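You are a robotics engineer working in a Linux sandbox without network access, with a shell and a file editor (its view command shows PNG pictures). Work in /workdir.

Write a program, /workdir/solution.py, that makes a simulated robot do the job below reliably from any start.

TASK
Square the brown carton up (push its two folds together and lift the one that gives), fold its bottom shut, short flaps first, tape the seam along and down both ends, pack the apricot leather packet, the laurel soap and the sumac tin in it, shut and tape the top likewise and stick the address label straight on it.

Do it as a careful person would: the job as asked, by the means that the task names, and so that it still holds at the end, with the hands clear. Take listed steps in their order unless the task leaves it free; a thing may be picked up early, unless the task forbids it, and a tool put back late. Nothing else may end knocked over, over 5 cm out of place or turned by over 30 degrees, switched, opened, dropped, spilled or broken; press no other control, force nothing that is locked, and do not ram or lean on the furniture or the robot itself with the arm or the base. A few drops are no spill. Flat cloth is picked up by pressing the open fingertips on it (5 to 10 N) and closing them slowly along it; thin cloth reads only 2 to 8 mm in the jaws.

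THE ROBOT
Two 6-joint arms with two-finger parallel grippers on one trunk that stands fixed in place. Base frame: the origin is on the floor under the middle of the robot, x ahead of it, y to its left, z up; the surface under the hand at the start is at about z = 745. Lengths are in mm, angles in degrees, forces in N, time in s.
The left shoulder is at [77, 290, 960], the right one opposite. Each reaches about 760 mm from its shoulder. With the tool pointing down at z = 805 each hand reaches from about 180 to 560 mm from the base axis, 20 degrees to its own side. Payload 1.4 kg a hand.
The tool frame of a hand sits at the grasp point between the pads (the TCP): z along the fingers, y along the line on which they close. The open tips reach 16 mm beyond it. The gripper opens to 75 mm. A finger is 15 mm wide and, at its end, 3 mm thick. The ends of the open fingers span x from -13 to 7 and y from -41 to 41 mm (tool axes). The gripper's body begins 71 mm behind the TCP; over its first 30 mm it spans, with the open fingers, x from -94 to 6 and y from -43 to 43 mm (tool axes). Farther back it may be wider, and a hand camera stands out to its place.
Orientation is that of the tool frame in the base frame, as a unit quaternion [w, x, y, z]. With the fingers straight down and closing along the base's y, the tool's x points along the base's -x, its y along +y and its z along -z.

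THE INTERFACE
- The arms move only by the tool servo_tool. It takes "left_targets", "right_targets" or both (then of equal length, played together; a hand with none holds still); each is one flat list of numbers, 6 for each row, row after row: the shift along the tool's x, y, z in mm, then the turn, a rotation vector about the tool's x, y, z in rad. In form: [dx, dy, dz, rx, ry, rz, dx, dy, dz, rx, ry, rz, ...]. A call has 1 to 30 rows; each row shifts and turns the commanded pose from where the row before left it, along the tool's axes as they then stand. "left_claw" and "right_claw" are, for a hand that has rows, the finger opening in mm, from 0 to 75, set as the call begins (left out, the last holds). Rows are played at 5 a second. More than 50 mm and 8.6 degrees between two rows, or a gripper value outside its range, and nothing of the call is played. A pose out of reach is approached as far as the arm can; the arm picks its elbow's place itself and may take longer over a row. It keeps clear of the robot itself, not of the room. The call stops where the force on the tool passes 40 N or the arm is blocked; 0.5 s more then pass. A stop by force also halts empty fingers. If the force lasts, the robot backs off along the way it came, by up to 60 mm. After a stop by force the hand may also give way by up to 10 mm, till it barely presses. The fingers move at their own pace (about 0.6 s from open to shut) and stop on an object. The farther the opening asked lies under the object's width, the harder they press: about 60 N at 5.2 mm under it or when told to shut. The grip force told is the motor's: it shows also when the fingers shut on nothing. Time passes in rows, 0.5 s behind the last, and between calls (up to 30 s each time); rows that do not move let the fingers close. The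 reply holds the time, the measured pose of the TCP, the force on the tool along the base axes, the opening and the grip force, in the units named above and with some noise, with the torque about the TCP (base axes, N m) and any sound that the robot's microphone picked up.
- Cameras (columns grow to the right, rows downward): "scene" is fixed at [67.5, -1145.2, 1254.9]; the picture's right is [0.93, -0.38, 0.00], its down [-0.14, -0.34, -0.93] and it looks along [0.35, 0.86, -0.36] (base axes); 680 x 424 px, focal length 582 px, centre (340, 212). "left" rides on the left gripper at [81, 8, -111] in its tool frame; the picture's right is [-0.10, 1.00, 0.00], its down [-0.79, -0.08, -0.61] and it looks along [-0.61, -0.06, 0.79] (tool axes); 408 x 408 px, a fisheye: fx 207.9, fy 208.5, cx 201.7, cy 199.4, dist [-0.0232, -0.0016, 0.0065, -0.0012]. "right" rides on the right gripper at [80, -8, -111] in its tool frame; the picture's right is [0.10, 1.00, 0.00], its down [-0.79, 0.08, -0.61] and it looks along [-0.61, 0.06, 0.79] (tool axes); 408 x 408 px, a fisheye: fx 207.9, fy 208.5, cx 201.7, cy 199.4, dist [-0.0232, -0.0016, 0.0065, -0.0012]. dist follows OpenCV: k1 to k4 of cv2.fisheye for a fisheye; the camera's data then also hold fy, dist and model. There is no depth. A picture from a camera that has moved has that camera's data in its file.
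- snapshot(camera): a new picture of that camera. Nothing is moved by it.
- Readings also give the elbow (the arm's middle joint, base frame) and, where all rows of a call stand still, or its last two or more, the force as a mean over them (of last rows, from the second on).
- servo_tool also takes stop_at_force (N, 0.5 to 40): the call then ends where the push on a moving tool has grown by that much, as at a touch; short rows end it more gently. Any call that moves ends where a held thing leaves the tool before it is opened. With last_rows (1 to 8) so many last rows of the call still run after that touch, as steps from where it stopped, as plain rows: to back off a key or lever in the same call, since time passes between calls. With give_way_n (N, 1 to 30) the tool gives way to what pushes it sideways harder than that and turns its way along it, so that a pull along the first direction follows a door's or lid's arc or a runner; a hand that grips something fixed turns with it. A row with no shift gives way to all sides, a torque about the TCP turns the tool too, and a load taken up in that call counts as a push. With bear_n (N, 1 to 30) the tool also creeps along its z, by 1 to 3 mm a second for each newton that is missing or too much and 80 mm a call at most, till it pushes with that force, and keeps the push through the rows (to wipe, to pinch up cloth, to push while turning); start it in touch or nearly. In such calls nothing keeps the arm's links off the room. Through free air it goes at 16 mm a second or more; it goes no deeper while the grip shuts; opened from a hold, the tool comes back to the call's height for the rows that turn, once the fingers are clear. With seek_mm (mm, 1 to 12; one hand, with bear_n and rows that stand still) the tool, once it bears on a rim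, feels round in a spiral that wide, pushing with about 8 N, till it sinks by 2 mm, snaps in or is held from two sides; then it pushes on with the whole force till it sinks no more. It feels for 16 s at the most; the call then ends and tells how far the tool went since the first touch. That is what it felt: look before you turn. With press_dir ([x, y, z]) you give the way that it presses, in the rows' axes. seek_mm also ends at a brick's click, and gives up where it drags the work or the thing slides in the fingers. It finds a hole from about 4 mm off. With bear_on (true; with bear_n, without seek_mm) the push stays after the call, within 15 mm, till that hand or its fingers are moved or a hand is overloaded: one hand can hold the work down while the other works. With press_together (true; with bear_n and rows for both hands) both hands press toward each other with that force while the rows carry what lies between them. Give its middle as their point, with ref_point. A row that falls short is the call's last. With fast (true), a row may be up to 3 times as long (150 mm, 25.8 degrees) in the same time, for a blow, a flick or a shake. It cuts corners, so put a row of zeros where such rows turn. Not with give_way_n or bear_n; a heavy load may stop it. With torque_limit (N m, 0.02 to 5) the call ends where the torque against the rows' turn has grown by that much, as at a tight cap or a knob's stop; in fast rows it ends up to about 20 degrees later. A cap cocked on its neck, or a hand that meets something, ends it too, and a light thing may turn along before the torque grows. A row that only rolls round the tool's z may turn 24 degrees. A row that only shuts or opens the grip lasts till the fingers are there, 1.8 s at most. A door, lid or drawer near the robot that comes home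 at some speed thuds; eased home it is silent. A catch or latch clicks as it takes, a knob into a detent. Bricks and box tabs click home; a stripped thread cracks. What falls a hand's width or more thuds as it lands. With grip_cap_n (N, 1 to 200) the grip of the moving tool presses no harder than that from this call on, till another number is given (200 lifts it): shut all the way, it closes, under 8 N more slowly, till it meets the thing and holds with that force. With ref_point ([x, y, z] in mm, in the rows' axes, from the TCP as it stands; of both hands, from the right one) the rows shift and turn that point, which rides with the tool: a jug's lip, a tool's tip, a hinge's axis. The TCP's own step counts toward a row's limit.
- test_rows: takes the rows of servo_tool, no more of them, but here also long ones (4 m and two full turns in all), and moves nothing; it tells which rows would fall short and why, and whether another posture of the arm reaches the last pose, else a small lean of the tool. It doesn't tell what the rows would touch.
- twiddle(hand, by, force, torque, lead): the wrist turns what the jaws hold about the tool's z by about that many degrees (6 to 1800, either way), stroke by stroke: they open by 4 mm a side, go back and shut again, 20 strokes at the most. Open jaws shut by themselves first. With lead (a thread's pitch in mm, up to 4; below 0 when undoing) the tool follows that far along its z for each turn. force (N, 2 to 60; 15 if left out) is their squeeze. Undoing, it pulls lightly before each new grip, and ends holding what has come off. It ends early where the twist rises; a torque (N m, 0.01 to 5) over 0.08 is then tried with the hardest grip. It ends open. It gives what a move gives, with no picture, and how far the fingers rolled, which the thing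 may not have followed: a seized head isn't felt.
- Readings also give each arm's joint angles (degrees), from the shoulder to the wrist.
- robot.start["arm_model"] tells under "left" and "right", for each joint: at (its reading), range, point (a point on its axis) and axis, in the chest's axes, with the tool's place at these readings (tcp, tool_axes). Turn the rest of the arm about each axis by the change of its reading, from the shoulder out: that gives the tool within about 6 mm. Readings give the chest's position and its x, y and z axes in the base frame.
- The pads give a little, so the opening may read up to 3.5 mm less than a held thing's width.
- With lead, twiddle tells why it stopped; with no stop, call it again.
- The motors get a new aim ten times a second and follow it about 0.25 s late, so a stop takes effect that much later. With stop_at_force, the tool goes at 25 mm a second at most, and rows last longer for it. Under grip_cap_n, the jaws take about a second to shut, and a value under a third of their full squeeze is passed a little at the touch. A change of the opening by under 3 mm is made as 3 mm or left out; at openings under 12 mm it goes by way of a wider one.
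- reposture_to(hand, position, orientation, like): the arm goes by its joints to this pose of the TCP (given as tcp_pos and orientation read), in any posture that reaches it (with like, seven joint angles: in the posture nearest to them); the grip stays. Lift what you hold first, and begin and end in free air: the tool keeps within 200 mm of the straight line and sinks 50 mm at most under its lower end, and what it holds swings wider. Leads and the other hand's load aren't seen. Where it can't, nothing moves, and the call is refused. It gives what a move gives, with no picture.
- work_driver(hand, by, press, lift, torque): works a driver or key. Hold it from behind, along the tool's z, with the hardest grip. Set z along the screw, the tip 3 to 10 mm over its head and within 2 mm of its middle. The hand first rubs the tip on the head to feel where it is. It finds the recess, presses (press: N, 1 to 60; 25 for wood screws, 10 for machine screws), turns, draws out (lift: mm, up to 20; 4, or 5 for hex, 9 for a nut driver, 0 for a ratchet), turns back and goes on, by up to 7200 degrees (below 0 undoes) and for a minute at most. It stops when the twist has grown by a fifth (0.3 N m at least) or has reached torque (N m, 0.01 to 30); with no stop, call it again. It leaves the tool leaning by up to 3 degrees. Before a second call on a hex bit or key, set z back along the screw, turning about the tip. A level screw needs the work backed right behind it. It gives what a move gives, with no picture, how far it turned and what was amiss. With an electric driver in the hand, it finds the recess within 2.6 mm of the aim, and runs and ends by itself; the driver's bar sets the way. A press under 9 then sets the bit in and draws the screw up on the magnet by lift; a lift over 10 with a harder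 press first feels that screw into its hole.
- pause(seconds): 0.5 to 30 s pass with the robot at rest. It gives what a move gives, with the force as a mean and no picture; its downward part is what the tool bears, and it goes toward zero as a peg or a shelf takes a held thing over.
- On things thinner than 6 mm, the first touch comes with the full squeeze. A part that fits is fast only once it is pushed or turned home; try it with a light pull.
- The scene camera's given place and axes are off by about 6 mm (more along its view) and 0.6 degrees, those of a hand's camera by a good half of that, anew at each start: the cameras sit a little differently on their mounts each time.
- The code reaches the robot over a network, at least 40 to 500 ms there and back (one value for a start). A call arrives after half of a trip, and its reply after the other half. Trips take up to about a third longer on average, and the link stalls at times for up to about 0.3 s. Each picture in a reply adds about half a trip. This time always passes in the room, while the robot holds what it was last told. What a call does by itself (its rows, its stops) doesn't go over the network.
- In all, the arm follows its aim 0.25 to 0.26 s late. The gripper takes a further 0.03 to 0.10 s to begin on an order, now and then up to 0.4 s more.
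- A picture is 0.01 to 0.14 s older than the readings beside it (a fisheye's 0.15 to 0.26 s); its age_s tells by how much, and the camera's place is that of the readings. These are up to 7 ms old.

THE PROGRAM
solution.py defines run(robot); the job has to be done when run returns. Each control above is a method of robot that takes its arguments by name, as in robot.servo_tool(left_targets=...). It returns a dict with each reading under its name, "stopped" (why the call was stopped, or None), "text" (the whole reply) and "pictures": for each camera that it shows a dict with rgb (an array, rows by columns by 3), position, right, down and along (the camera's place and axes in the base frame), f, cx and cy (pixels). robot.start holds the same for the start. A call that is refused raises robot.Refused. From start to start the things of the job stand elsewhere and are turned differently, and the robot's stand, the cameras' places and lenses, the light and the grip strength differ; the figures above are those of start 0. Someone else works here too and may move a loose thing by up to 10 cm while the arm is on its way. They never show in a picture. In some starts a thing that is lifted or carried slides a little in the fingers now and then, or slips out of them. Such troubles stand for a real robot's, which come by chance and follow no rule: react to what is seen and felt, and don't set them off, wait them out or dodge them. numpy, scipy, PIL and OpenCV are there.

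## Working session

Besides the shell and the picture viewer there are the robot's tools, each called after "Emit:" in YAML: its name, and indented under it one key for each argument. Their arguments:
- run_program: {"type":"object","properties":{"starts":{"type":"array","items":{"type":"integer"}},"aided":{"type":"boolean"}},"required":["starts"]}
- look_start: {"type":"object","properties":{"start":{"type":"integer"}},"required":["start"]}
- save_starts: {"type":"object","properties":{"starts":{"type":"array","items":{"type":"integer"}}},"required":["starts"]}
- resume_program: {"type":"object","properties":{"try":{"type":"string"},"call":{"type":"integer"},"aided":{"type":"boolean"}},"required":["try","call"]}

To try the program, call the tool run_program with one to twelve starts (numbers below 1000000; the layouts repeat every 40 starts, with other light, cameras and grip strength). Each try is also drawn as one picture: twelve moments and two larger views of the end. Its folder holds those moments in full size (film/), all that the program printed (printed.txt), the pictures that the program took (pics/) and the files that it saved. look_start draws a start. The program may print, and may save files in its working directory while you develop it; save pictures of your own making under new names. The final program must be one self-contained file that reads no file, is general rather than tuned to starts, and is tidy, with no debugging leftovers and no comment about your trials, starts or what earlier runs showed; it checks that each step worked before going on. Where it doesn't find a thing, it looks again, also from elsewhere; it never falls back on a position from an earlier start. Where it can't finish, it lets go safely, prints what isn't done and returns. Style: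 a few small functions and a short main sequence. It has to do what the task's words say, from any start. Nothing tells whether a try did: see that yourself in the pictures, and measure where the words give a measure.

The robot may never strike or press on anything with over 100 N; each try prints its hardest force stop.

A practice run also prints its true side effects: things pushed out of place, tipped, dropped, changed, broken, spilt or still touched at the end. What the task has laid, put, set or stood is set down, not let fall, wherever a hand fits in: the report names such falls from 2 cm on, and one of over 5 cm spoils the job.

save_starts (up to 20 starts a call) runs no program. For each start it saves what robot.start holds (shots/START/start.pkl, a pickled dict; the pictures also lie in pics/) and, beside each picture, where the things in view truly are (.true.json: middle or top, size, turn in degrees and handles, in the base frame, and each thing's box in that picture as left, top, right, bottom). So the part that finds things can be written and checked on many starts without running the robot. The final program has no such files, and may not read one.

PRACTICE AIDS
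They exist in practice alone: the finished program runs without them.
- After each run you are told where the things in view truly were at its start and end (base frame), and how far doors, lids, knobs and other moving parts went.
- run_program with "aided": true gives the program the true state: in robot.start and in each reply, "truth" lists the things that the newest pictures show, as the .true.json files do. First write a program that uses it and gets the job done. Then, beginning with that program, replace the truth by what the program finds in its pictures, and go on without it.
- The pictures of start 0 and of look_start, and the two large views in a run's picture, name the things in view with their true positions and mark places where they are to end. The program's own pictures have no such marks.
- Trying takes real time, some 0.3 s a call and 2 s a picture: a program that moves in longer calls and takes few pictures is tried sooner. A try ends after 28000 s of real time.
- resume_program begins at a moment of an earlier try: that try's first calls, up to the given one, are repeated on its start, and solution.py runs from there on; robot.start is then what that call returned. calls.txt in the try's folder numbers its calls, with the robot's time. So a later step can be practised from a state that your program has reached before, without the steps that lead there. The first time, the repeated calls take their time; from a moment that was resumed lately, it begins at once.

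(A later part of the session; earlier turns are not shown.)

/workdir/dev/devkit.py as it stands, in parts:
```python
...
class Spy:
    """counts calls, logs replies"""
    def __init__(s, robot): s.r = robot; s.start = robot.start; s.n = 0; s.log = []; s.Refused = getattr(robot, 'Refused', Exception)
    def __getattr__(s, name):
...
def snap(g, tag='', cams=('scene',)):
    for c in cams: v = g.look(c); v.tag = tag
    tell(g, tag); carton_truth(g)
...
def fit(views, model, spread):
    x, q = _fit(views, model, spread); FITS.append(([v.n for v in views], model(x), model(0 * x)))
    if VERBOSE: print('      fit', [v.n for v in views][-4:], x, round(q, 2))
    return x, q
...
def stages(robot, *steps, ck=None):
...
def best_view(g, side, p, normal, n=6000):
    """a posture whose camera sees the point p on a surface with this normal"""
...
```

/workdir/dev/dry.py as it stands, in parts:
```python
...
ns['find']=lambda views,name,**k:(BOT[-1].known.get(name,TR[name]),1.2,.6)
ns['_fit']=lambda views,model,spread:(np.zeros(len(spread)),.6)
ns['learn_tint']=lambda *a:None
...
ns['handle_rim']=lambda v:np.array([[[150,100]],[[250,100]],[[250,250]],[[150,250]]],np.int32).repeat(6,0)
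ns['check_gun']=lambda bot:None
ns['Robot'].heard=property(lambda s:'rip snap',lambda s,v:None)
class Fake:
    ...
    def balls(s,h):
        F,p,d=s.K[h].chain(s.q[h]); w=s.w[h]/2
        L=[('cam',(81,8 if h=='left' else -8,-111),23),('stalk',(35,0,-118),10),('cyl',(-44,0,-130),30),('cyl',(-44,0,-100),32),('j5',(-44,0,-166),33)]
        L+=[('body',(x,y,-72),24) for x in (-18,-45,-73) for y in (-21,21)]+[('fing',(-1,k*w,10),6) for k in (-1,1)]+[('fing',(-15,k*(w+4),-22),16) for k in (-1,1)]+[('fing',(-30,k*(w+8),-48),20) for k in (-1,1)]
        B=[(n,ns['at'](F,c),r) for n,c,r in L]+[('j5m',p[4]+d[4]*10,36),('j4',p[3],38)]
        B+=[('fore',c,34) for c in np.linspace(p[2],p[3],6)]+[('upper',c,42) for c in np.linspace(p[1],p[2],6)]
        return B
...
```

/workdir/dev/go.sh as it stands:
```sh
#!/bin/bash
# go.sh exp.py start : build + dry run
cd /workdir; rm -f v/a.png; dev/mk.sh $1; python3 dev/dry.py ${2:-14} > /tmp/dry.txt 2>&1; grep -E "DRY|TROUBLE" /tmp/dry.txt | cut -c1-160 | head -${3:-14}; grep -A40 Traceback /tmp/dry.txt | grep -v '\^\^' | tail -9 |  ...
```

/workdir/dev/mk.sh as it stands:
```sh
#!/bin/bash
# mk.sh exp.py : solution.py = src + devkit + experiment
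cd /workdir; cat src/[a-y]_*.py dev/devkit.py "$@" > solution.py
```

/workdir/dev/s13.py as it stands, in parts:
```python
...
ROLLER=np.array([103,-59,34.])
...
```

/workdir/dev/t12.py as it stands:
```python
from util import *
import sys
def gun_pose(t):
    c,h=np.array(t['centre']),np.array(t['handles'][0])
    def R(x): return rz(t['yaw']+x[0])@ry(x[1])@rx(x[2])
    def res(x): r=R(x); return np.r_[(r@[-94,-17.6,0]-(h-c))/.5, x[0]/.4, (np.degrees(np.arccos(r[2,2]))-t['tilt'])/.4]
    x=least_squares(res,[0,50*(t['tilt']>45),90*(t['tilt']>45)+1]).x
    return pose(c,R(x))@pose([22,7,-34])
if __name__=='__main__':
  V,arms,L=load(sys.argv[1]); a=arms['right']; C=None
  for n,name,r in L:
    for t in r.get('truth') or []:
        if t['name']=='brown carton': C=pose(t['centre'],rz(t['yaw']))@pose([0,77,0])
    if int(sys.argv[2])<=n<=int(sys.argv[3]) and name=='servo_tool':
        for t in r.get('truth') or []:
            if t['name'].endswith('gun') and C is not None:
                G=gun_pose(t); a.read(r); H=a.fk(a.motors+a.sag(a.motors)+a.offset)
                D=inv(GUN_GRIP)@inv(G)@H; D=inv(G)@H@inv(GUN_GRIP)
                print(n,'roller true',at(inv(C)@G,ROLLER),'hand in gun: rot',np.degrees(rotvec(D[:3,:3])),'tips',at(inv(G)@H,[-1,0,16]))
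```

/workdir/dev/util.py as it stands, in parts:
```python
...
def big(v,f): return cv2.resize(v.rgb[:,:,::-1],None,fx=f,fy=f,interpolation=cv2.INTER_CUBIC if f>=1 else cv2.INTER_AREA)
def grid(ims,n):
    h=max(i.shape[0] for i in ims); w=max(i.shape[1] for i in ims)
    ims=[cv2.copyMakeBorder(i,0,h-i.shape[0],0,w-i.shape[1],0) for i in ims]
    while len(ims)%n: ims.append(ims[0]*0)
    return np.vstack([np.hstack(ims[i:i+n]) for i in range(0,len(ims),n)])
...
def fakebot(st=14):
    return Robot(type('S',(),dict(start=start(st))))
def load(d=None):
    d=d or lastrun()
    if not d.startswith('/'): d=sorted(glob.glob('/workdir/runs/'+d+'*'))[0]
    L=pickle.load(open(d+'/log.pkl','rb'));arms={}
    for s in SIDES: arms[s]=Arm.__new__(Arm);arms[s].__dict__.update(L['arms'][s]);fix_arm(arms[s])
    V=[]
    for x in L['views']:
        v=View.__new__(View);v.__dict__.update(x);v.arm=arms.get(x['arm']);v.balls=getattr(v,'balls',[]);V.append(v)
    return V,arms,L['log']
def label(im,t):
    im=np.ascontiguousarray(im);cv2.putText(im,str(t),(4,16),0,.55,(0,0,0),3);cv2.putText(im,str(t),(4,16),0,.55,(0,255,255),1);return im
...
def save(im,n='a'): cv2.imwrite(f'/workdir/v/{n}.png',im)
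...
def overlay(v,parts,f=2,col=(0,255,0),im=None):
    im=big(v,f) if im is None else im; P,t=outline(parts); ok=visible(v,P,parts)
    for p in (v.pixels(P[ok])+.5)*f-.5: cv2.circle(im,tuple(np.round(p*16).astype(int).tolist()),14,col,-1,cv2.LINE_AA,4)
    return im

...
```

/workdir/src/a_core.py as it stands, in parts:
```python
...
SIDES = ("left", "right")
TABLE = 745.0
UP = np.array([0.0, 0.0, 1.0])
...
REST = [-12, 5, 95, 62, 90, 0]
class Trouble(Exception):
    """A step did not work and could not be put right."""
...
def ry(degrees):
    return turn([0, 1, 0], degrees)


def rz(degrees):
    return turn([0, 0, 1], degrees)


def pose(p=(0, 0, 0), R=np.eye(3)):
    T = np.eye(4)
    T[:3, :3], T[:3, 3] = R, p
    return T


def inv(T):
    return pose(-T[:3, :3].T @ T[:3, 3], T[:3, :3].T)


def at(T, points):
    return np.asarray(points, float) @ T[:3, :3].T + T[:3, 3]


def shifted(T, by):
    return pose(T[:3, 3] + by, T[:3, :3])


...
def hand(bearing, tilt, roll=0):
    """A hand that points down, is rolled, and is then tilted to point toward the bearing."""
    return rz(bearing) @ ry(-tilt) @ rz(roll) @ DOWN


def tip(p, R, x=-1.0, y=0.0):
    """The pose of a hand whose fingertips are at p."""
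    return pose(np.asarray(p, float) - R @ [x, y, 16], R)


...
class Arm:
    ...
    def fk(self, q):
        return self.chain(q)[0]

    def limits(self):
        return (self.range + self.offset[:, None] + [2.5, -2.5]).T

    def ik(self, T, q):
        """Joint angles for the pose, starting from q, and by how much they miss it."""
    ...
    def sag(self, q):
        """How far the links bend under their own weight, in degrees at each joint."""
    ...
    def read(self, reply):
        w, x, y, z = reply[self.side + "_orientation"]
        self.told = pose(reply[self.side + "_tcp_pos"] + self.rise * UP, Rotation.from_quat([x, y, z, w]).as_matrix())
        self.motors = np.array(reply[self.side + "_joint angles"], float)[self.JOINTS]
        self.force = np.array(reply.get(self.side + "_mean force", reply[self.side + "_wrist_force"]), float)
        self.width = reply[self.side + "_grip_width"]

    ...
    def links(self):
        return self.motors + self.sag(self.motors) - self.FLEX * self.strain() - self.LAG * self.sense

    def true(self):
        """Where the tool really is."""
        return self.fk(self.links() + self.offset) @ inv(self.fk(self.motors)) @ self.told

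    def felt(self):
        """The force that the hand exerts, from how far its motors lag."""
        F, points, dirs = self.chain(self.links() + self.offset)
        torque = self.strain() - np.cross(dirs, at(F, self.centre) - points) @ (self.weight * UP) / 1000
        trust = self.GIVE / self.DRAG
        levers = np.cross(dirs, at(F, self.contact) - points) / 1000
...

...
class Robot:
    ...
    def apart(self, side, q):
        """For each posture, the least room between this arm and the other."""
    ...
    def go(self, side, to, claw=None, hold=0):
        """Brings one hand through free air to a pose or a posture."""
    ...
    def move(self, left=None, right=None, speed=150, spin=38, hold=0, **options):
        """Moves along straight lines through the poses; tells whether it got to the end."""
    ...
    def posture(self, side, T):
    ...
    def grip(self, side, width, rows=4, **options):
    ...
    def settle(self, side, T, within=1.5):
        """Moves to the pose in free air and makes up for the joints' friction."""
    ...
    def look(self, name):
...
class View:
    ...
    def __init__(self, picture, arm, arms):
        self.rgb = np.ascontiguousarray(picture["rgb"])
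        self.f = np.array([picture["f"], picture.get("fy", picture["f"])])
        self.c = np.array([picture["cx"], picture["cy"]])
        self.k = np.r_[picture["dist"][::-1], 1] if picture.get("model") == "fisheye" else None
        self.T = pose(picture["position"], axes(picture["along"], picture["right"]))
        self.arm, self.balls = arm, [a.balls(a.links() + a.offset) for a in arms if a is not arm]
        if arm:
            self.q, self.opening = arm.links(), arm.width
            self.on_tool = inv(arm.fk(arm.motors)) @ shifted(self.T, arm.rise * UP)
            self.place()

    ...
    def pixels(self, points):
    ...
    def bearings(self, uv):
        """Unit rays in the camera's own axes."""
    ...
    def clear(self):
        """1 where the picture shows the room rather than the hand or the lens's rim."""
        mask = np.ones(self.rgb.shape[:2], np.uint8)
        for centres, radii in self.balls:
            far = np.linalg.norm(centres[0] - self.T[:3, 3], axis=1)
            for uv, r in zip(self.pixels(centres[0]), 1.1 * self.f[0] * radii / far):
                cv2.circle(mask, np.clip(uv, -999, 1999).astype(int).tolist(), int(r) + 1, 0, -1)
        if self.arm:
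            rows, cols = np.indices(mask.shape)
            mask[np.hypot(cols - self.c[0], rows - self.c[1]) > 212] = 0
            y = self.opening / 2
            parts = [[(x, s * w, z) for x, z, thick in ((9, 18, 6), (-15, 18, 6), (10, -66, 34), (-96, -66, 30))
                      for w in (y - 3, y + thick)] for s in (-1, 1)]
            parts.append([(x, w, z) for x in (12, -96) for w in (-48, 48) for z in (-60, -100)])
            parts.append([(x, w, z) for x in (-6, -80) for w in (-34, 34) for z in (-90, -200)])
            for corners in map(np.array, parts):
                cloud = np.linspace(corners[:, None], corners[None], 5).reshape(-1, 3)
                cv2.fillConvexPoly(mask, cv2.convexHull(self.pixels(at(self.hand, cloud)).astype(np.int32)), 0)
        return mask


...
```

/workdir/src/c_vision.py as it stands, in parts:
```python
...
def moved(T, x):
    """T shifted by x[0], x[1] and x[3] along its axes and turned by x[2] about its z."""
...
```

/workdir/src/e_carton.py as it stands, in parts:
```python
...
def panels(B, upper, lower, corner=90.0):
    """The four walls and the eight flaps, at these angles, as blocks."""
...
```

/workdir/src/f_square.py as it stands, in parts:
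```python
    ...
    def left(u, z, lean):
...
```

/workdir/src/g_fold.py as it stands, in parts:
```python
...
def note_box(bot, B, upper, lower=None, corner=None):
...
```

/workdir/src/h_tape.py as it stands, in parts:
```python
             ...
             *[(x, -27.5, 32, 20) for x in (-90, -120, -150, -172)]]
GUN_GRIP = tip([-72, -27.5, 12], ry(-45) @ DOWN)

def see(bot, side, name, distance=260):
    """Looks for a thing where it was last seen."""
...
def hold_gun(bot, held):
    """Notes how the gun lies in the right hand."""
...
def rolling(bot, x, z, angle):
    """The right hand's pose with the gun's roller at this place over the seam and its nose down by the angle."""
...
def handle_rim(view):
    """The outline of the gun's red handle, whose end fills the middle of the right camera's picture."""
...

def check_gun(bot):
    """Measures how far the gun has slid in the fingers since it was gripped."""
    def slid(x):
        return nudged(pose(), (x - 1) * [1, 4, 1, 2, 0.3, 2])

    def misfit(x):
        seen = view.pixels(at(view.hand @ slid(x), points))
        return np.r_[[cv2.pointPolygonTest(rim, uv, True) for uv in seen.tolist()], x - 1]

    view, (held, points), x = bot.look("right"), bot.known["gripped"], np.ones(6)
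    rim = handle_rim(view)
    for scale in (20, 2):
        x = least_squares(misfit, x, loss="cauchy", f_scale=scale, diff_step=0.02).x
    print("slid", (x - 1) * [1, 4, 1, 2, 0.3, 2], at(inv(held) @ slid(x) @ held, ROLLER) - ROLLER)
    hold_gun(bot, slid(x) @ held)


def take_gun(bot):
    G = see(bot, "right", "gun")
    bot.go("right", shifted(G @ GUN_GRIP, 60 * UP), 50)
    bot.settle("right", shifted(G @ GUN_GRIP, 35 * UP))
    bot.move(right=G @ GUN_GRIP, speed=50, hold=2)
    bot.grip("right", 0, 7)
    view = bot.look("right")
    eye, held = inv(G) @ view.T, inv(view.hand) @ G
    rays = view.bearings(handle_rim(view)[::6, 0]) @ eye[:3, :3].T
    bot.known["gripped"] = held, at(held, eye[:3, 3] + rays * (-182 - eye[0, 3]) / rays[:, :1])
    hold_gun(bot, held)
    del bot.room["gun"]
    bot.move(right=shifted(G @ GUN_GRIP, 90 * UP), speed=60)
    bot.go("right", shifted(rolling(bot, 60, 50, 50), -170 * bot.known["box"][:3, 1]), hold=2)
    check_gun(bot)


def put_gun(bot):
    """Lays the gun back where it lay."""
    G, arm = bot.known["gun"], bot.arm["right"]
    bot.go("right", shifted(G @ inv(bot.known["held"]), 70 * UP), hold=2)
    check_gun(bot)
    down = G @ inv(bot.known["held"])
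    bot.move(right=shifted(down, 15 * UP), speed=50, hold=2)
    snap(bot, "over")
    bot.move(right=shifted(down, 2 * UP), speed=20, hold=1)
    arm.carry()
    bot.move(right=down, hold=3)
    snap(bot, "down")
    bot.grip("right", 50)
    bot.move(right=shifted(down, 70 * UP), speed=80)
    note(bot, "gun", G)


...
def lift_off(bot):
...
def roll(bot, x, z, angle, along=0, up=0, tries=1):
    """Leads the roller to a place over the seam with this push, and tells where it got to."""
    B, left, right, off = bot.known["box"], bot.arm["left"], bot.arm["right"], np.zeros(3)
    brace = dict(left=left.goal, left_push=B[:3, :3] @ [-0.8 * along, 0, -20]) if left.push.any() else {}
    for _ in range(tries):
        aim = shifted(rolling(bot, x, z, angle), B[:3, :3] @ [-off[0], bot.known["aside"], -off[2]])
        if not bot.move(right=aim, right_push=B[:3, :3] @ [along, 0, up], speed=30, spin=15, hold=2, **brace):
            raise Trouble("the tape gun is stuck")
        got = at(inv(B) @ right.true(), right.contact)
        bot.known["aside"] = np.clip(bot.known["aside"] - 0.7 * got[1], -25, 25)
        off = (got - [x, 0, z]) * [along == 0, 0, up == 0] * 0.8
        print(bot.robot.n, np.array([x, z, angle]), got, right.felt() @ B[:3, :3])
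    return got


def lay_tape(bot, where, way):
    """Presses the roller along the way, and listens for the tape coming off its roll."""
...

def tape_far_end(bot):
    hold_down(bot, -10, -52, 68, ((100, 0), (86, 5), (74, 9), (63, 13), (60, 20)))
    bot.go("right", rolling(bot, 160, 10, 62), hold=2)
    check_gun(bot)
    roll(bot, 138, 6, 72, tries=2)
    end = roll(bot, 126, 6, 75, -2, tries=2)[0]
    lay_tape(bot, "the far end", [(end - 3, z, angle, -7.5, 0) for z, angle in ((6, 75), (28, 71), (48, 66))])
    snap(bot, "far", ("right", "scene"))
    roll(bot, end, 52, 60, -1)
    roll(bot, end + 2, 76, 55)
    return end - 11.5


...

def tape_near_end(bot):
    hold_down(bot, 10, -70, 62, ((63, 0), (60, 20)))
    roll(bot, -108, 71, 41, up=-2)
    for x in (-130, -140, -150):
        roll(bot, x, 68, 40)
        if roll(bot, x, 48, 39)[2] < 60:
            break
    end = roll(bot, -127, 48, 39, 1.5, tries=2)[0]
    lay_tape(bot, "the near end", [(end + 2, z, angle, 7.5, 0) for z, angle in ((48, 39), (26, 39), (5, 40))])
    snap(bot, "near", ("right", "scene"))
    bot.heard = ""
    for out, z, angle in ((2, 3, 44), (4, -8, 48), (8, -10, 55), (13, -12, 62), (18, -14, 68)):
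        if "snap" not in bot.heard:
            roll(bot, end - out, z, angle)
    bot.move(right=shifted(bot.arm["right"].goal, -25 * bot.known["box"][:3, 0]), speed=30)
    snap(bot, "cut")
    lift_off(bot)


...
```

```bash
cd /workdir/dev; python3 t12.py 067 224 262 | awk 'NR<6 || NR%2==0' | cut -c1-130; python3 - <<'E'
from util import *
for run,a,b in (('066',231,245),('067',233,249)):
    V,arms,L=load(run); B=pickle.load(open(glob.glob(f'/workdir/runs/{run}*/ck_take_gun.pkl')[0],'rb'))['known']['box']
    for n,name,r in L:
        if a<=n<=b and name=='servo_tool':
            x=arms['left']; x.read(r); H=x.fk(x.motors+x.sag(x.motors)+x.offset)
            print(run,n,at(inv(B)@H,[4,0,16]),np.array(r.get('left_mean force',r['left_wrist_force']))@B[:3,:3],np.array(r.get('right_mean force',r['right_wrist_force']))@B[:3,:3],arms['right'].read(r) or arms['right'].motors)
E
```

```text
224 roller true [  20.1 -504.4  -97. ] hand in gun: rot [0.1 0.6 0.5] tips [-80.2 -31.2  47.6]
225 roller true [  20.1 -504.4  -97. ] hand in gun: rot [ 0.6  0.1 -0.2] tips [-78.7 -33.2  13.1]
226 roller true [  21.4 -503.6  -97. ] hand in gun: rot [ 0.3 -0.  -0.2] tips [-79.7 -35.2  13.3]
228 roller true [  20.1 -504.4   -6.3] hand in gun: rot [-0.2 -0.2 -0.1] tips [-76.7 -34.4  15. ]
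229 roller true [  56.2 -162.2   57.8] hand in gun: rot [ 1.4 -1.2 -0.3] tips [-68.4 -32.2  18.8]
231 roller true [  56.2 -162.2   57.8] hand in gun: rot [ 1.4 -1.2 -0.3] tips [-68.4 -32.2  18.8]
233 roller true [  57.  -162.5   57.8] hand in gun: rot [ 1.2 -1.1 -0.2] tips [-68.9 -33.   18.7]
235 roller true [  54.5 -161.    57.5] hand in gun: rot [ 1.4 -1.2  0.2] tips [-68.2 -32.5  18.9]
237 roller true [  54.5 -161.    57.5] hand in gun: rot [ 1.3 -1.1  0.3] tips [-68.3 -32.1  18.4]
239 roller true [151.6  -6.7  19.2] hand in gun: rot [ 0.7 -0.9 -0.1] tips [-64.2 -31.3  21. ]
242 roller true [134.8 -15.8  19.3] hand in gun: rot [ 1.6 -0.9 -0.5] tips [-62.  -31.7  23.3]
244 roller true [122.3 -17.6  18.2] hand in gun: rot [ 1.8 -0.8 -0.6] tips [-61.8 -32.   21.6]
246 roller true [121.3 -19.6  29.8] hand in gun: rot [ 1.3 -0.8 -1.9] tips [-63.3 -35.5  20.3]
250 roller true [125.2 -13.7  57.4] hand in gun: rot [ 1.7 -1.2 -0.7] tips [-64.6 -29.9  21.6]
252 roller true [112.7 -15.5  87.9] hand in gun: rot [ 0.9 -1.6 -1. ] tips [-65.9 -27.6  22.9]
254 roller true [112.6 -20.2  72.6] hand in gun: rot [ 0.8 -1.1 -1.1] tips [-65.9 -28.8  20.9]
256 roller true [101.   -8.4  86.4] hand in gun: rot [ 0.5 -1.5 -0.3] tips [-65.6 -27.4  22.2]
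258 roller true [104.7 -19.4  77. ] hand in gun: rot [ 1.4 -1.3 -0.7] tips [-66.  -27.9  22.6]
260 roller true [115.9 -39.5  58.2] hand in gun: rot [ 0.7 -1.5 -1.7] tips [-65.  -32.7  20.9]
262 roller true [132.4 -41.7  11.5] hand in gun: rot [ 0.7 -1.4 -1.9] tips [-65.6 -32.4  19.7]
066 231 [-11.1  -1.3 103. ] [-0.3  0.2  0.9] [-1.1  0.7 -4.9] [-16.7  11.7  89.   74.7  29.8  45.2]
066 232 [-12.8   5.7  75. ] [-0.2  1.   5.7] [-0.7  0.6 -5.1] [-16.7  11.7  89.   74.7  29.8  45.2]
066 233 [-13.    9.8  58.4] [-2.1  3.7  8.8] [-0.2  1.5 -4. ] [-16.7  11.7  89.   74.7  29.8  45.2]
066 234 [-12.3   4.9  54.4] [ 0.3  1.1 14.3] [-1.3  1.3 -5.2] [-16.7  11.7  89.   74.7  29.8  45.2]
066 235 [-13.5   6.7  45.1] [-1.4  4.3 20.5] [-0.3  1.1 -5.6] [-16.7  11.7  89.   74.7  29.8  45.2]
066 236 [-13.2   5.9  44.9] [-0.6  1.7 19.7] [ 1.3 -2.  -5.4] [11.4 22.4 72.7 48.  38.8 83.9]
066 237 [-13.2   5.9  44.9] [-0.1  0.8 19.4] [ 3.5 -0.7 -1.1] [14.9 25.5 75.7 46.1 42.4 94.1]
066 238 [-13.2   5.9  44.9] [-0.2  0.7 19.6] [-4.9  0.6 -6.3] [14.8 32.2 62.3 61.  42.3 93.9]
066 239 [-13.2   5.9  44.9] [-0.1  0.9 19.7] [-7.6  1.  -7.2] [14.8 33.7 59.3 62.2 42.3 93.9]
066 240 [-13.2   5.9  44.9] [ 0.4 -0.7 19. ] [ 0.2 -0.4 -4.7] [14.9 40.2 48.  72.6 42.2 94.8]
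066 241 [-13.2   5.9  44.9] [-0.1  0.5 19.9] [-2.9  2.  -7.8] [14.8 40.3 47.5 73.  42.2 94.3]
066 242 [-13.2   5.9  44.9] [-0.6 -0.5 18.8] [ 9.8  1.3 -2.3] [14.7 38.7 50.6 74.3 41.5 95.3]
066 243 [-13.2   5.9  44.9] [-0.3  0.3 19.6] [10.8  0.3 -3. ] [14.1 33.7 55.5 72.  41.7 94. ]
066 244 [-13.2   5.9  44.9] [-0.2  0.2 19.7] [10.5 -1.2 -2.6] [14.4 25.7 65.3 64.9 41.9 94.7]
067 233 [-11.4  -1.4 103.4] [-0.9  0.2  1.8] [-1.2  0.  -4.5] [-17.   10.9  90.2  73.5  29.8  45.7]
067 234 [-12.2   5.9  75.7] [-0.4  1.1  4.7] [-0.4  0.5 -5.2] [-17.   10.9  90.2  73.5  29.8  45.7]
067 235 [-14.1   9.9  59. ] [ 0.3  0.5 12.1] [-0.4 -0.9 -5.2] [-17.   10.9  90.2  73.5  29.8  45.7]
067 236 [-12.9   6.1  54.3] [-1.4 -0.2 14.2] [-0.6  0.4 -4.8] [-17.   10.9  90.2  73.5  29.8  45.7]
067 237 [-15.5   7.9  44.7] [ 0.2 -1.  22.3] [-0.6  0.1 -5.2] [-16.9  10.9  90.1  73.5  29.8  45.7]
067 238 [-13.8   8.1  45.4] [ 0.   1.3 21.3] [-2.3 -1.1 -2.3] [11.3 21.6 72.4 48.8 42.6 84.8]
067 239 [-13.8   8.2  44.6] [-0.6  0.4 20.8] [-5.4  0.2 -6.2] [14.8 24.7 75.  47.2 46.3 95.1]
067 241 [-13.8   8.2  44.6] [-0.3  0.4 20.4] [-6.8  0.6 -7.1] [14.8 34.1 56.4 65.5 47.7 96.4]
067 242 [-13.8   8.2  44.6] [-0.5  0.6 20.8] [-2.2  0.5 -5.4] [14.3 35.1 54.4 66.9 47.7 95.6]
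067 243 [-8.6  8.3 44.7] [ 0.   0.4 19.4] [ 9.8 -0.9  0.6] [14.3 37.2 50.1 72.3 47.7 95.9]
067 244 [-8.6  8.3 44.7] [-0.2 -0.3 19.2] [ 5.2 -0.1 -2.1] [14.3 37.3 50.1 72.3 47.7 95.8]
067 245 [11.4 19.8 45.9] [ 1.3 -2.8 18. ] [17.2 -0.9  0.7] [14.3 35.2 53.4 74.3 47.5 96. ]
067 246 [13.  20.7 45.9] [-0.3  0.  18.8] [11.4 -0.6 -2.9] [14.1 29.3 60.3 70.1 47.7 95.8]
067 247 [13.  20.7 45.9] [-0.1 -0.1 18.8] [ 8.8 -0.3 -3.9] [14.4 22.1 68.4 64.3 47.5 95.6]
```

```bash
cd /workdir/dev; python3 -c "
from util import *
V,_,_=load('067')
print([(v.n,v.name) for v in V])
S=[v for v in V if v.n==249][0]
ims=[cv2.resize(S.rgb[20:330,180:520,::-1],None,fx=2,fy=2,interpolation=cv2.INTER_CUBIC)]
R=[label(big(v,.76),v.n) for v in V if v.name=='right' and v.n>220][:4]
save(np.hstack([ims[0],grid(R,2)[:620]]))
"
```

```text
[(217, 'right'), (219, 'right'), (227, 'right'), (230, 'right'), (240, 'right'), (248, 'right'), (249, 'scene'), (264, 'right'), (266, 'scene')]
```

View /workdir/v/a.png

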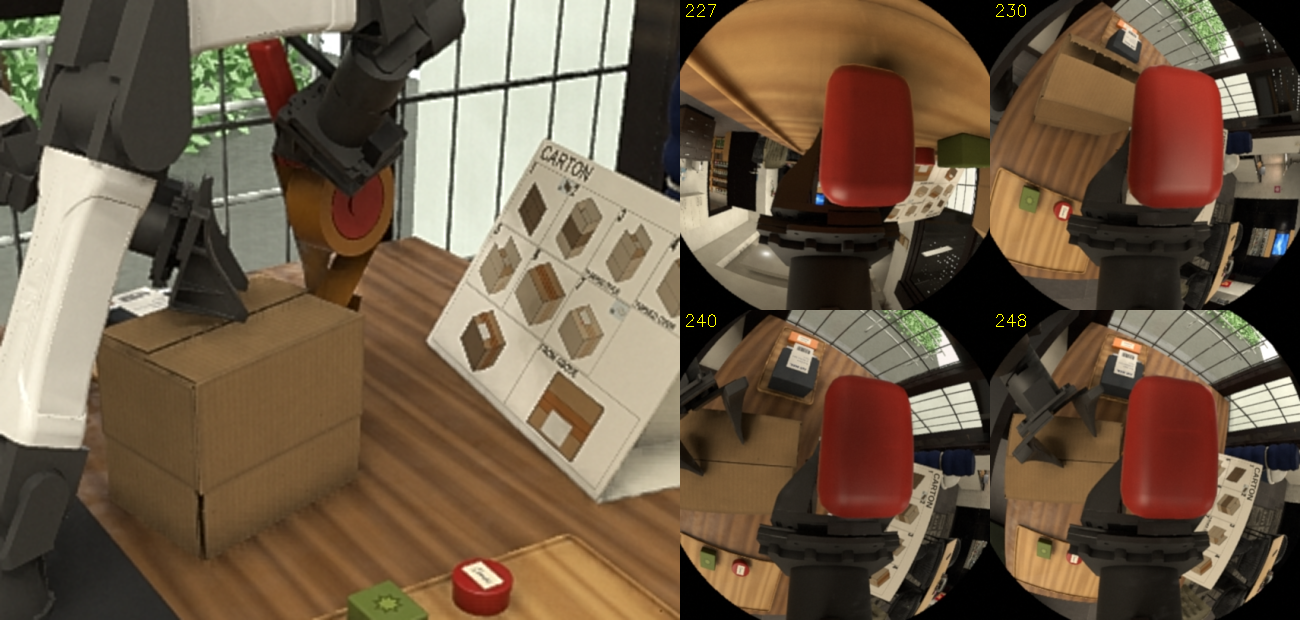

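```bash
cd /workdir
cat dev/s13.py; cd dev; cat > t14.py <<'E'
from util import *
import t12
for run,ns in (('067',(230,240,248,264)),):
    V,arms,L=load(run); ck=pickle.load(open(glob.glob(f'/workdir/runs/{run}*/ck_take_gun.pkl')[0],'rb')); K=ck['known']; B=K['box']; held,points=K['gripped']
    ims=[]
    for v in V:
        if v.n in ns:
            rim=handle_rim(v)
            def slid(x): return pose(R=ry(x[0]-1))@held@pose([x[1]-1,0,0])@inv(held)
            def misfit(x): return [cv2.pointPolygonTest(rim,uv,True) for uv in v.pixels(at(v.hand@slid(x),points)).tolist()]
            x=np.ones(2)
            for sc in (20,2): x=least_squares(misfit,x,loss='cauchy',f_scale=sc,diff_step=.05).x
            print(v.n,x-1,at(inv(held)@slid(x)@held,ROLLER)-ROLLER,np.median(np.abs(misfit(x))))
            c=v.clear; m=c(); cv2.fillConvexPoly(m,cv2.convexHull(rim),0); v.clear=lambda m=m:m
            up=[90]*4 if v.n>235 else [95,92,54,54]
            model=lambda x:panels(moved(B,x),up,K['lower'],K['corner'])
            x,q=fit([v],model,(8,8,2,8)); print('   box',x,q)
            ims.append(overlay(v,model(x),1.5))
    save(grid(ims[:3],3))
E
python3 t14.py
```

```text
from s10 import *
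ROLLER=np.array([103,-59,34.])
def upright(p,a): return pose(p,ry(a)@rx(90))@pose(-ROLLER)
BALLS=[(0,0,34,56),(103,-59,22,13),(103,-59,46,13),(70,-35,12,22),(70,-35,45,20),*[(x,-27.5,32,20) for x in (-90,-120,-150,-172)]]
grip=tip([-72,-27.5,12],ry(-45)@DOWN)
R.carry(3.2,load=[(*at(inv(grip),b[:3]),b[3]) for b in BALLS]); R.width=22
path=[((135,0,4),66),((125,0,59),64),((110,0,71),58),((70,0,71),50),((30,0,71),45),((-40,0,71),45),((-114,0,71),45),((-125,0,4),45),((-130,0,4),70)]
for B,lo,_ in BOXES:
    g.room['c']=panels(B,[90]*4,lo)
    qs=[]
    for p,a in path:
        T=B@upright(p,a)@grip
        try: q=g.posture('right',T)
        except Trouble: q=R.ik(T,qs[-1])[0]; print('miss',R.ik(T,qs[-1])[1])
        qs.append(q); R.q=q
        c,r=R.balls(q)
        print(p,a,q.round(),'m',round(margin(R,q)),'trunk',round((g.spaces(c,('c','table'))-r).min()))
    for bear,tilt,w in ((-45,60,75),(-55,60,75),(-45,70,75),(-55,70,75),(-60,50,75),(-90,80,0)):
      for x in (-60,-30,0):
        L.width=w; T=tip(at(B,[x,0 if w else -15,61]),B[:3,:3]@hand(bear,tilt),x=4)
        try: L.q=g.posture('left',T)
        except Trouble: print(bear,tilt,x,'no'); continue
        c,r=L.balls(L.q); cam=(g.spaces(c[:,:1])-r[0]).min()
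        print('  ',bear,tilt,x,'m',round(margin(L,L.q)),'cam',round(cam),'apart',(g.apart('right',np.array(qs[:6]))+10).round())
230 [-0.2 -0.1] [-0.2 -0.   0.7] 0.6719704708695615
   box [-6.5  2.8 -0.4 -5.7] 0.38430556550884093
240 [ 0.  -0.8] [-0.8  0.  -0.1] 1.03765869140625
   box [-5.  -4.4 -0.1  5. ] 0.574287346118998
248 [0.4 0.6] [ 0.7  0.  -1.2] 3.2563355183746965
   box [-23.4  -3.2  -0.8   7.5] 0.5012670836898607
264 [0.7 1.2] [ 1.3  0.  -2.2] 5.0000152587890625
   box [-8.6 14.6 -1.7  0.5] 0.39842836666092085
```

View /workdir/v/a.png

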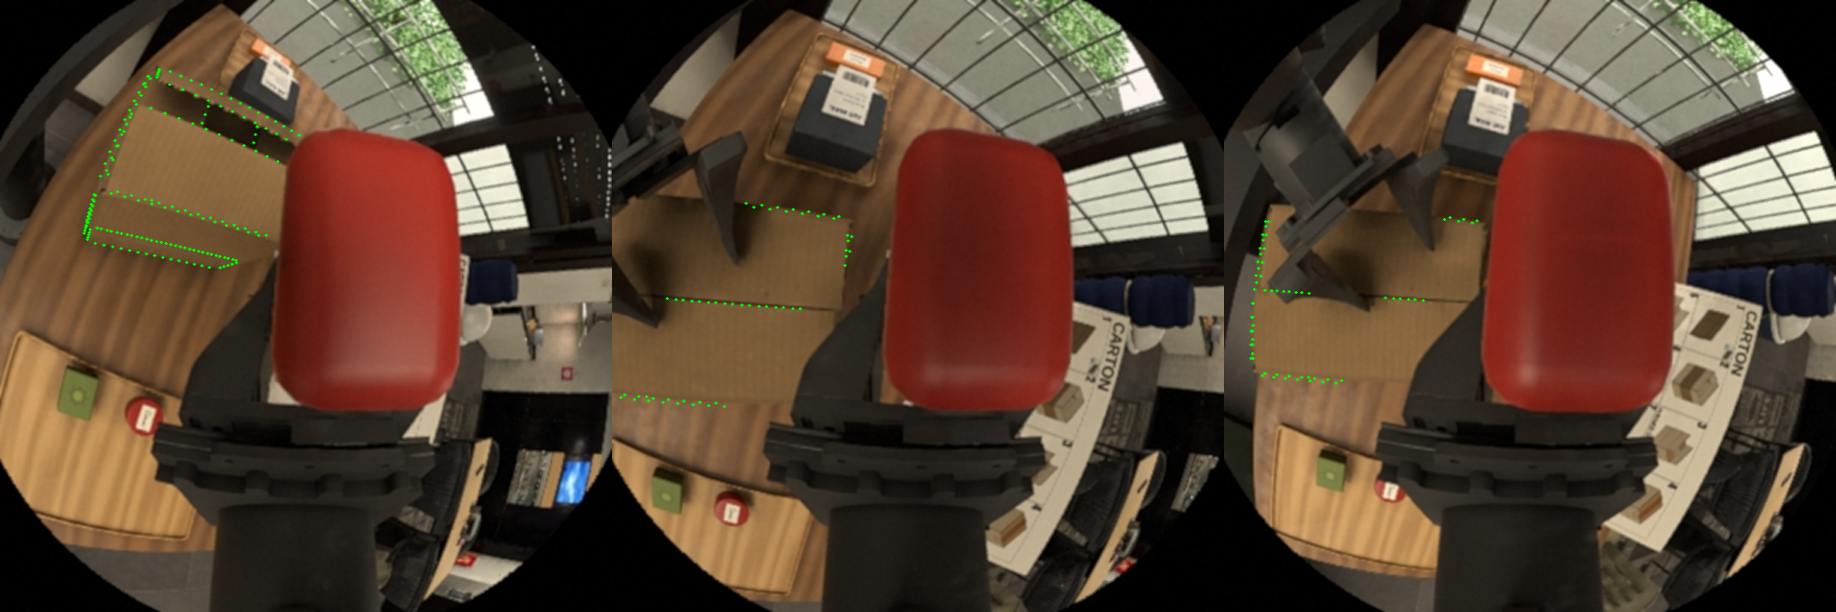

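```bash
cd /workdir/dev; cat > s15.py <<'E'
from util import *
def state(path):
    d=pickle.load(open(f'/workdir/runs/{path}.pkl','rb')); g=fakebot(); g.room=d['room']; g.known=d['known']
    for s in SIDES: g.arm[s].__dict__.update(d['arms'][s])
    return g
def margin(a,q): lo,hi=a.limits(); return np.minimum(q-lo,hi-q).min()
if __name__=='__main__':
  g=state('067_start14/ck_take_gun'); L,R=g.arm['left'],g.arm['right']; hold_gun(g,inv(GUN_GRIP))
  for B,lo in ((g.known['box'],[0]*4),(pose([437,-70,TABLE+59.3],rz(14)),[90]*4)):
    g.known['lower']=lo; note_box(g,B,[90]*4)
    for name,path,xs in (('far',[(160,10,62),(126,6,75),(125,48,66),(100,75,52),(80,71,50)],(-70,-50,-30)),('near',[(-101,71,42),(-130,60,40),(-125,5,40),(-145,-14,68)],(-10,20,50))):
        qs=[]
        for p in path:
            T=rolling(g,*p)
            try: q=g.posture('right',T)
            except Trouble: q=R.ik(T,qs[-1])[0]; print('miss',p,R.ik(T,qs[-1])[1])
            qs.append(q); R.q=q
        print(name,[round(margin(R,q)) for q in qs])
        for bear,tilt in ((-52,45),(-70,45),(-90,45),(-70,35),(-110,45)):
          out=[]
          for x in xs:
            L.width=75; T=tip(at(B,[x,0,61]),B[:3,:3]@hand(bear,tilt),x=4)
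            try: L.q=g.posture('left',T)
            except Trouble: out.append('no'); continue
            out.append(f"{x}: m{margin(L,L.q):.0f} {(g.apart('right',np.array(qs))+10).round().astype(int)}")
          print('  ',bear,tilt,*out)
E
python3 s15.py
```

```text
far [23, 13, 23, 23, 23]
   -52 45 -70: m67 [ 98 110  96  44  19] -50: m67 [81 95 81 29  5] -30: m67 [65 77 65 14 -5]
   -70 45 -70: m66 [ 86 106  90  32  13] -50: m67 [69 88 75 20  6] -30: m69 [54 70 60 11 -6]
   -90 45 -70: m67 [62 96 71 18  6] -50: m65 [48 79 53  9  4] -30: m63 [ 38  61  38   6 -11]
   -70 35 -70: m53 [ 61  93  73   3 -21] -50: m52 [ 42  76  56 -12 -27] -30: m51 [ 25  58  37 -23 -33]
   -110 45 -70: m52 [37 63 39 -2 -4] -50: m50 [21 45 24 -5 -3] -30: m49 [  8  28  10  -5 -13]
near [23, 16, 10, 23]
   -52 45 -10: m67 [ 8 40 28 -8] 20: m67 [38 69 57 22] 50: m66 [67 98 87 51]
   -70 45 -10: m69 [ 8 39 30 -5] 20: m67 [37 69 59 24] 50: m65 [67 98 89 53]
   -90 45 -10: m61 [15 47 41  7] 20: m59 [45 76 70 35] 50: m56 [ 74 106  99  64]
   -70 35 -10: m50 [15 46 33 -2] 20: m49 [43 74 63 27] 50: m46 [ 72 103  93  57]
   -110 45 -10: m47 [30 58 52 18] 20: m42 [58 87 82 47] 50: m37 [ 87 116 111  77]
far [23, 16, 23, 23, 24]
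   -52 45 -70: m64 [ 98 113  96  41  17] -50: m66 [81 94 81 27  4] -30: m69 [65 77 65 12 -5]
   -70 45 -70: m63 [ 84 106  90  31  12] -50: m66 [67 88 75 19  6] -30: m69 [52 70 60 10 -6]
   -90 45 -70: m62 [60 94 68 17  6] -50: m60 [47 76 51  9  6] -30: m59 [ 36  58  37   7 -11]
   -70 35 -70: m65 [ 58  93  70   1 -22] -50: m64 [ 39  76  52 -13 -28] -30: m63 [ 22  58  34 -25 -31]
   -110 45 -70: m48 [35 60 37  0 -3] -50: m47 [19 43 22 -4 -2] -30: m46 [  8  26   9  -4 -13]
near [20, 13, 1, 25]
   -52 45 -10: m72 [ 8 40 27 -8] 20: m76 [38 69 57 22] 50: m77 [67 98 87 51]
   -70 45 -10: m72 [ 8 39 30 -5] 20: m71 [37 69 59 24] 50: m69 [67 98 89 53]
   -90 45 -10: m58 [15 47 41  7] 20: m56 [45 76 70 35] 50: m54 [ 74 106  99  64]
   -70 35 -10: m61 [15 46 33 -2] 20: m58 [43 74 63 27] 50: m54 [ 72 103  93  57]
   -110 45 -10: m45 [30 58 52 18] 20: m44 [58 87 82 47] 50: m39 [ 87 116 111  77]
```

```bash
cd /workdir; python3 - <<'E'
s=open('src/a_core.py').read()
s=s.replace('''        self.arm, self.balls = arm, [a.balls(a.links() + a.offset) for a in arms if a is not arm]
''','''        self.arm, self.balls = arm, [a.balls(a.links() + a.offset) for a in arms if a is not arm]
        self.covered = []
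''')
s=s.replace('''        mask = np.ones(self.rgb.shape[:2], np.uint8)
''','''        mask = cv2.fillPoly(np.ones(self.rgb.shape[:2], np.uint8), self.covered, 0)
''')
open('src/a_core.py','w').write(s)
s=open('dev/util.py').read()
s=s.replace("v.balls=getattr(v,'balls',[]);","v.balls=getattr(v,'balls',[]);v.covered=getattr(v,'covered',[]);")
open('dev/util.py','w').write(s)
s=open('src/h_tape.py').read()
a=s.index('def check_gun'); b=s.index('def put_gun')
s=s[:a]+'''def check_gun(bot):
    """Measures how far the gun has turned and slid in the fingers since it was gripped; returns the picture too."""
    def slid(x):
        return pose(R=ry(x[0] - 1)) @ held @ pose([x[1] - 1, 0, 0])

    def misfit(x):
        return [cv2.pointPolygonTest(rim, uv, True) for uv in view.pixels(at(view.hand @ slid(x), points)).tolist()]

    view, (held, points), x = bot.look("right"), bot.known["gripped"], np.ones(2)
    rim = handle_rim(view)
    view.covered = [cv2.convexHull(rim)]
    for scale in (20, 2):
        x = least_squares(misfit, x, loss="cauchy", f_scale=scale, diff_step=0.05).x
    print("slid", x - 1)
    hold_gun(bot, slid(x))
    return abs(x[0] - 1), view


def lift_gun(bot):
    G = see(bot, "right", "gun")
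    bot.go("right", shifted(G @ GUN_GRIP, 60 * UP), 50)
    bot.settle("right", shifted(G @ GUN_GRIP, 35 * UP))
    bot.move(right=G @ GUN_GRIP, speed=50, hold=2)
    bot.grip("right", 0, 7)
    view = bot.look("right")
    eye, held = inv(G) @ view.T, inv(view.hand) @ G
    rays = view.bearings(handle_rim(view)[::6, 0]) @ eye[:3, :3].T
    bot.known["gripped"] = held, rays * (-182 - eye[0, 3]) / rays[:, :1] + eye[:3, 3]
    hold_gun(bot, held)
    del bot.room["gun"]
    bot.move(right=shifted(G @ GUN_GRIP, 90 * UP), speed=60)
    bot.go("right", shifted(rolling(bot, 60, 50, 50), -170 * bot.known["box"][:3, 1]), hold=2)


def take_gun(bot):
    """Takes the gun by its handle and stands it up; takes it anew if it turns in the fingers."""
    lift_gun(bot)
    for _ in range(3):
        if check_gun(bot)[0] < 2:
            return
        put_gun(bot)
        lift_gun(bot)


'''+s[b:]
s=s.replace('''    brace = dict(left=left.goal, left_push=B[:3, :3] @ [-0.8 * along, 0, -20]) if''','''    brace = dict(left=left.goal, left_push=B[:3, :3] @ [-0.8 * along, 0, -HOLD]) if''')
s=s.replace('''GUN_GRIP = tip''','''HOLD = 18
GUN_GRIP = tip''')
a=s.index('def tape_far_end'); b=s.index('def tape_near_end')
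s=s[:a]+'''def see_seam(bot):
    """Measures the carton from the hand that holds the gun, so that the arm's errors drop out."""
    def model(x):
        return panels(moved(B, x), [90] * 4, bot.known["lower"], bot.known["corner"])

    B = bot.known["box"]
    x, quality = fit([check_gun(bot)[1]], model, (7, 7, 1.5, 5))
    if quality < 0.3:
        raise Trouble("the seam is not to be seen")
    note_box(bot, moved(B, x), [90] * 4)


def tape_far_end(bot):
    hold_down(bot, -68, -52, 45, ((100, 0), (86, 5), (74, 9), (63, 13), (60, HOLD)))
    bot.go("right", rolling(bot, 160, 10, 66), hold=3)
    see_seam(bot)
    roll(bot, 138, 6, 73, tries=2)
    end = roll(bot, 126, 6, 76, -2, tries=2)[0]
    lay_tape(bot, "the far end", [(end, z, angle, f, 0) for z, angle, f in ((6, 76, -3), (18, 74, -3), (18, 74, -5), (32, 71, -5), (32, 71, -7), (48, 67, -7))])
    snap(bot, "far", ("right", "scene"))
    roll(bot, end, 52, 64, -1)
    roll(bot, end + 2, 76, 62)
    return end - 11.5


def tape_seam(bot, edge):
    for x in np.arange(edge - 12, edge - 40, -9):
        roll(bot, x, 80, 60, tries=2)
        top = roll(bot, x, 71, 58, up=-2, tries=2)[2]
        if top > 64:
            break
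    lay_tape(bot, "the top", [(x, top, 58, -1, -7), (x - 22, top, 58, -1.5, -10)])
    lift_off(bot)
    check_gun(bot)
    lay_tape(bot, "the top", [(x, top, angle, -0.5, -8.5) for x, angle in ((40, 50), (-30, 42), (-101, 42))])


'''+s[b:]
s=s.replace("hold_down(bot, 10, -70, 62, ((63, 0), (60, 20)))","hold_down(bot, 35, -70, 45, ((63, 0), (60, HOLD)))")
open('src/h_tape.py','w').write(s)
s=open('dev/dry.py').read()
s=s.replace("ns['check_gun']=lambda bot:None","ns['check_gun']=lambda bot:(0,None)").replace("ns['_fit']=lambda views,model,spread:(np.zeros(len(spread)),.6)","ns['fit']=lambda views,model,spread:(np.zeros(len(spread)),.6)")
open('dev/dry.py','w').write(s)
E
cat > dev/e34.py <<'E'
def inspect(g):
    B = g.known['box']; g.go('right', REST)
    for p, n in (((-113, 0, 30), (-1, 0, 0)), ((0, 0, 59), (0, 0, 1)), ((113, 0, 30), (1, 0, 0))):
        g.go('left', best_view(g, 'left', at(B, p), B[:3, :3] @ n), hold=3); g.look('left')
    snap(g, 'end')
_hd = hold_down
def hold_down(g, *a):
    _hd(g, *a); B = g.known['box']; L = g.arm['left']; p = L.push.copy()
    for f in (0, 3.5, -3.5, 0):
        g.move(left=L.goal, left_push=p + f * B[:3, 0], hold=3); print('hold', f, at(inv(B) @ L.true(), L.contact), L.felt() @ B[:3, :3])
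def regrip(g): held, pts = g.known['gripped']; g.known['gripped'] = held, at(inv(held), pts); check_gun(g)
def run(robot): stages(robot, regrip, tape, put_gun, inspect, ck='067_start14/ck_take_gun')
E
dev/go.sh dev/e34.py 14 30
```

```text
Traceback (most recent call last):
  File "/workdir/dev/dry.py", line 86, in <module>
    os.chdir('/tmp'); ns['run'](f)
  File "solution", line 1520, in run
  File "solution", line 1494, in stages
  File "solution", line 1470, in carton_truth
AttributeError: 'function' object has no attribute 'get'
built
```

```bash
cd /workdir; sed -i 's/s.n = 0; s.log = \[\];/s.n = 0; s.log = []; s.last = {};/' dev/devkit.py; dev/go.sh dev/e34.py 14 30
```

```text
built
```

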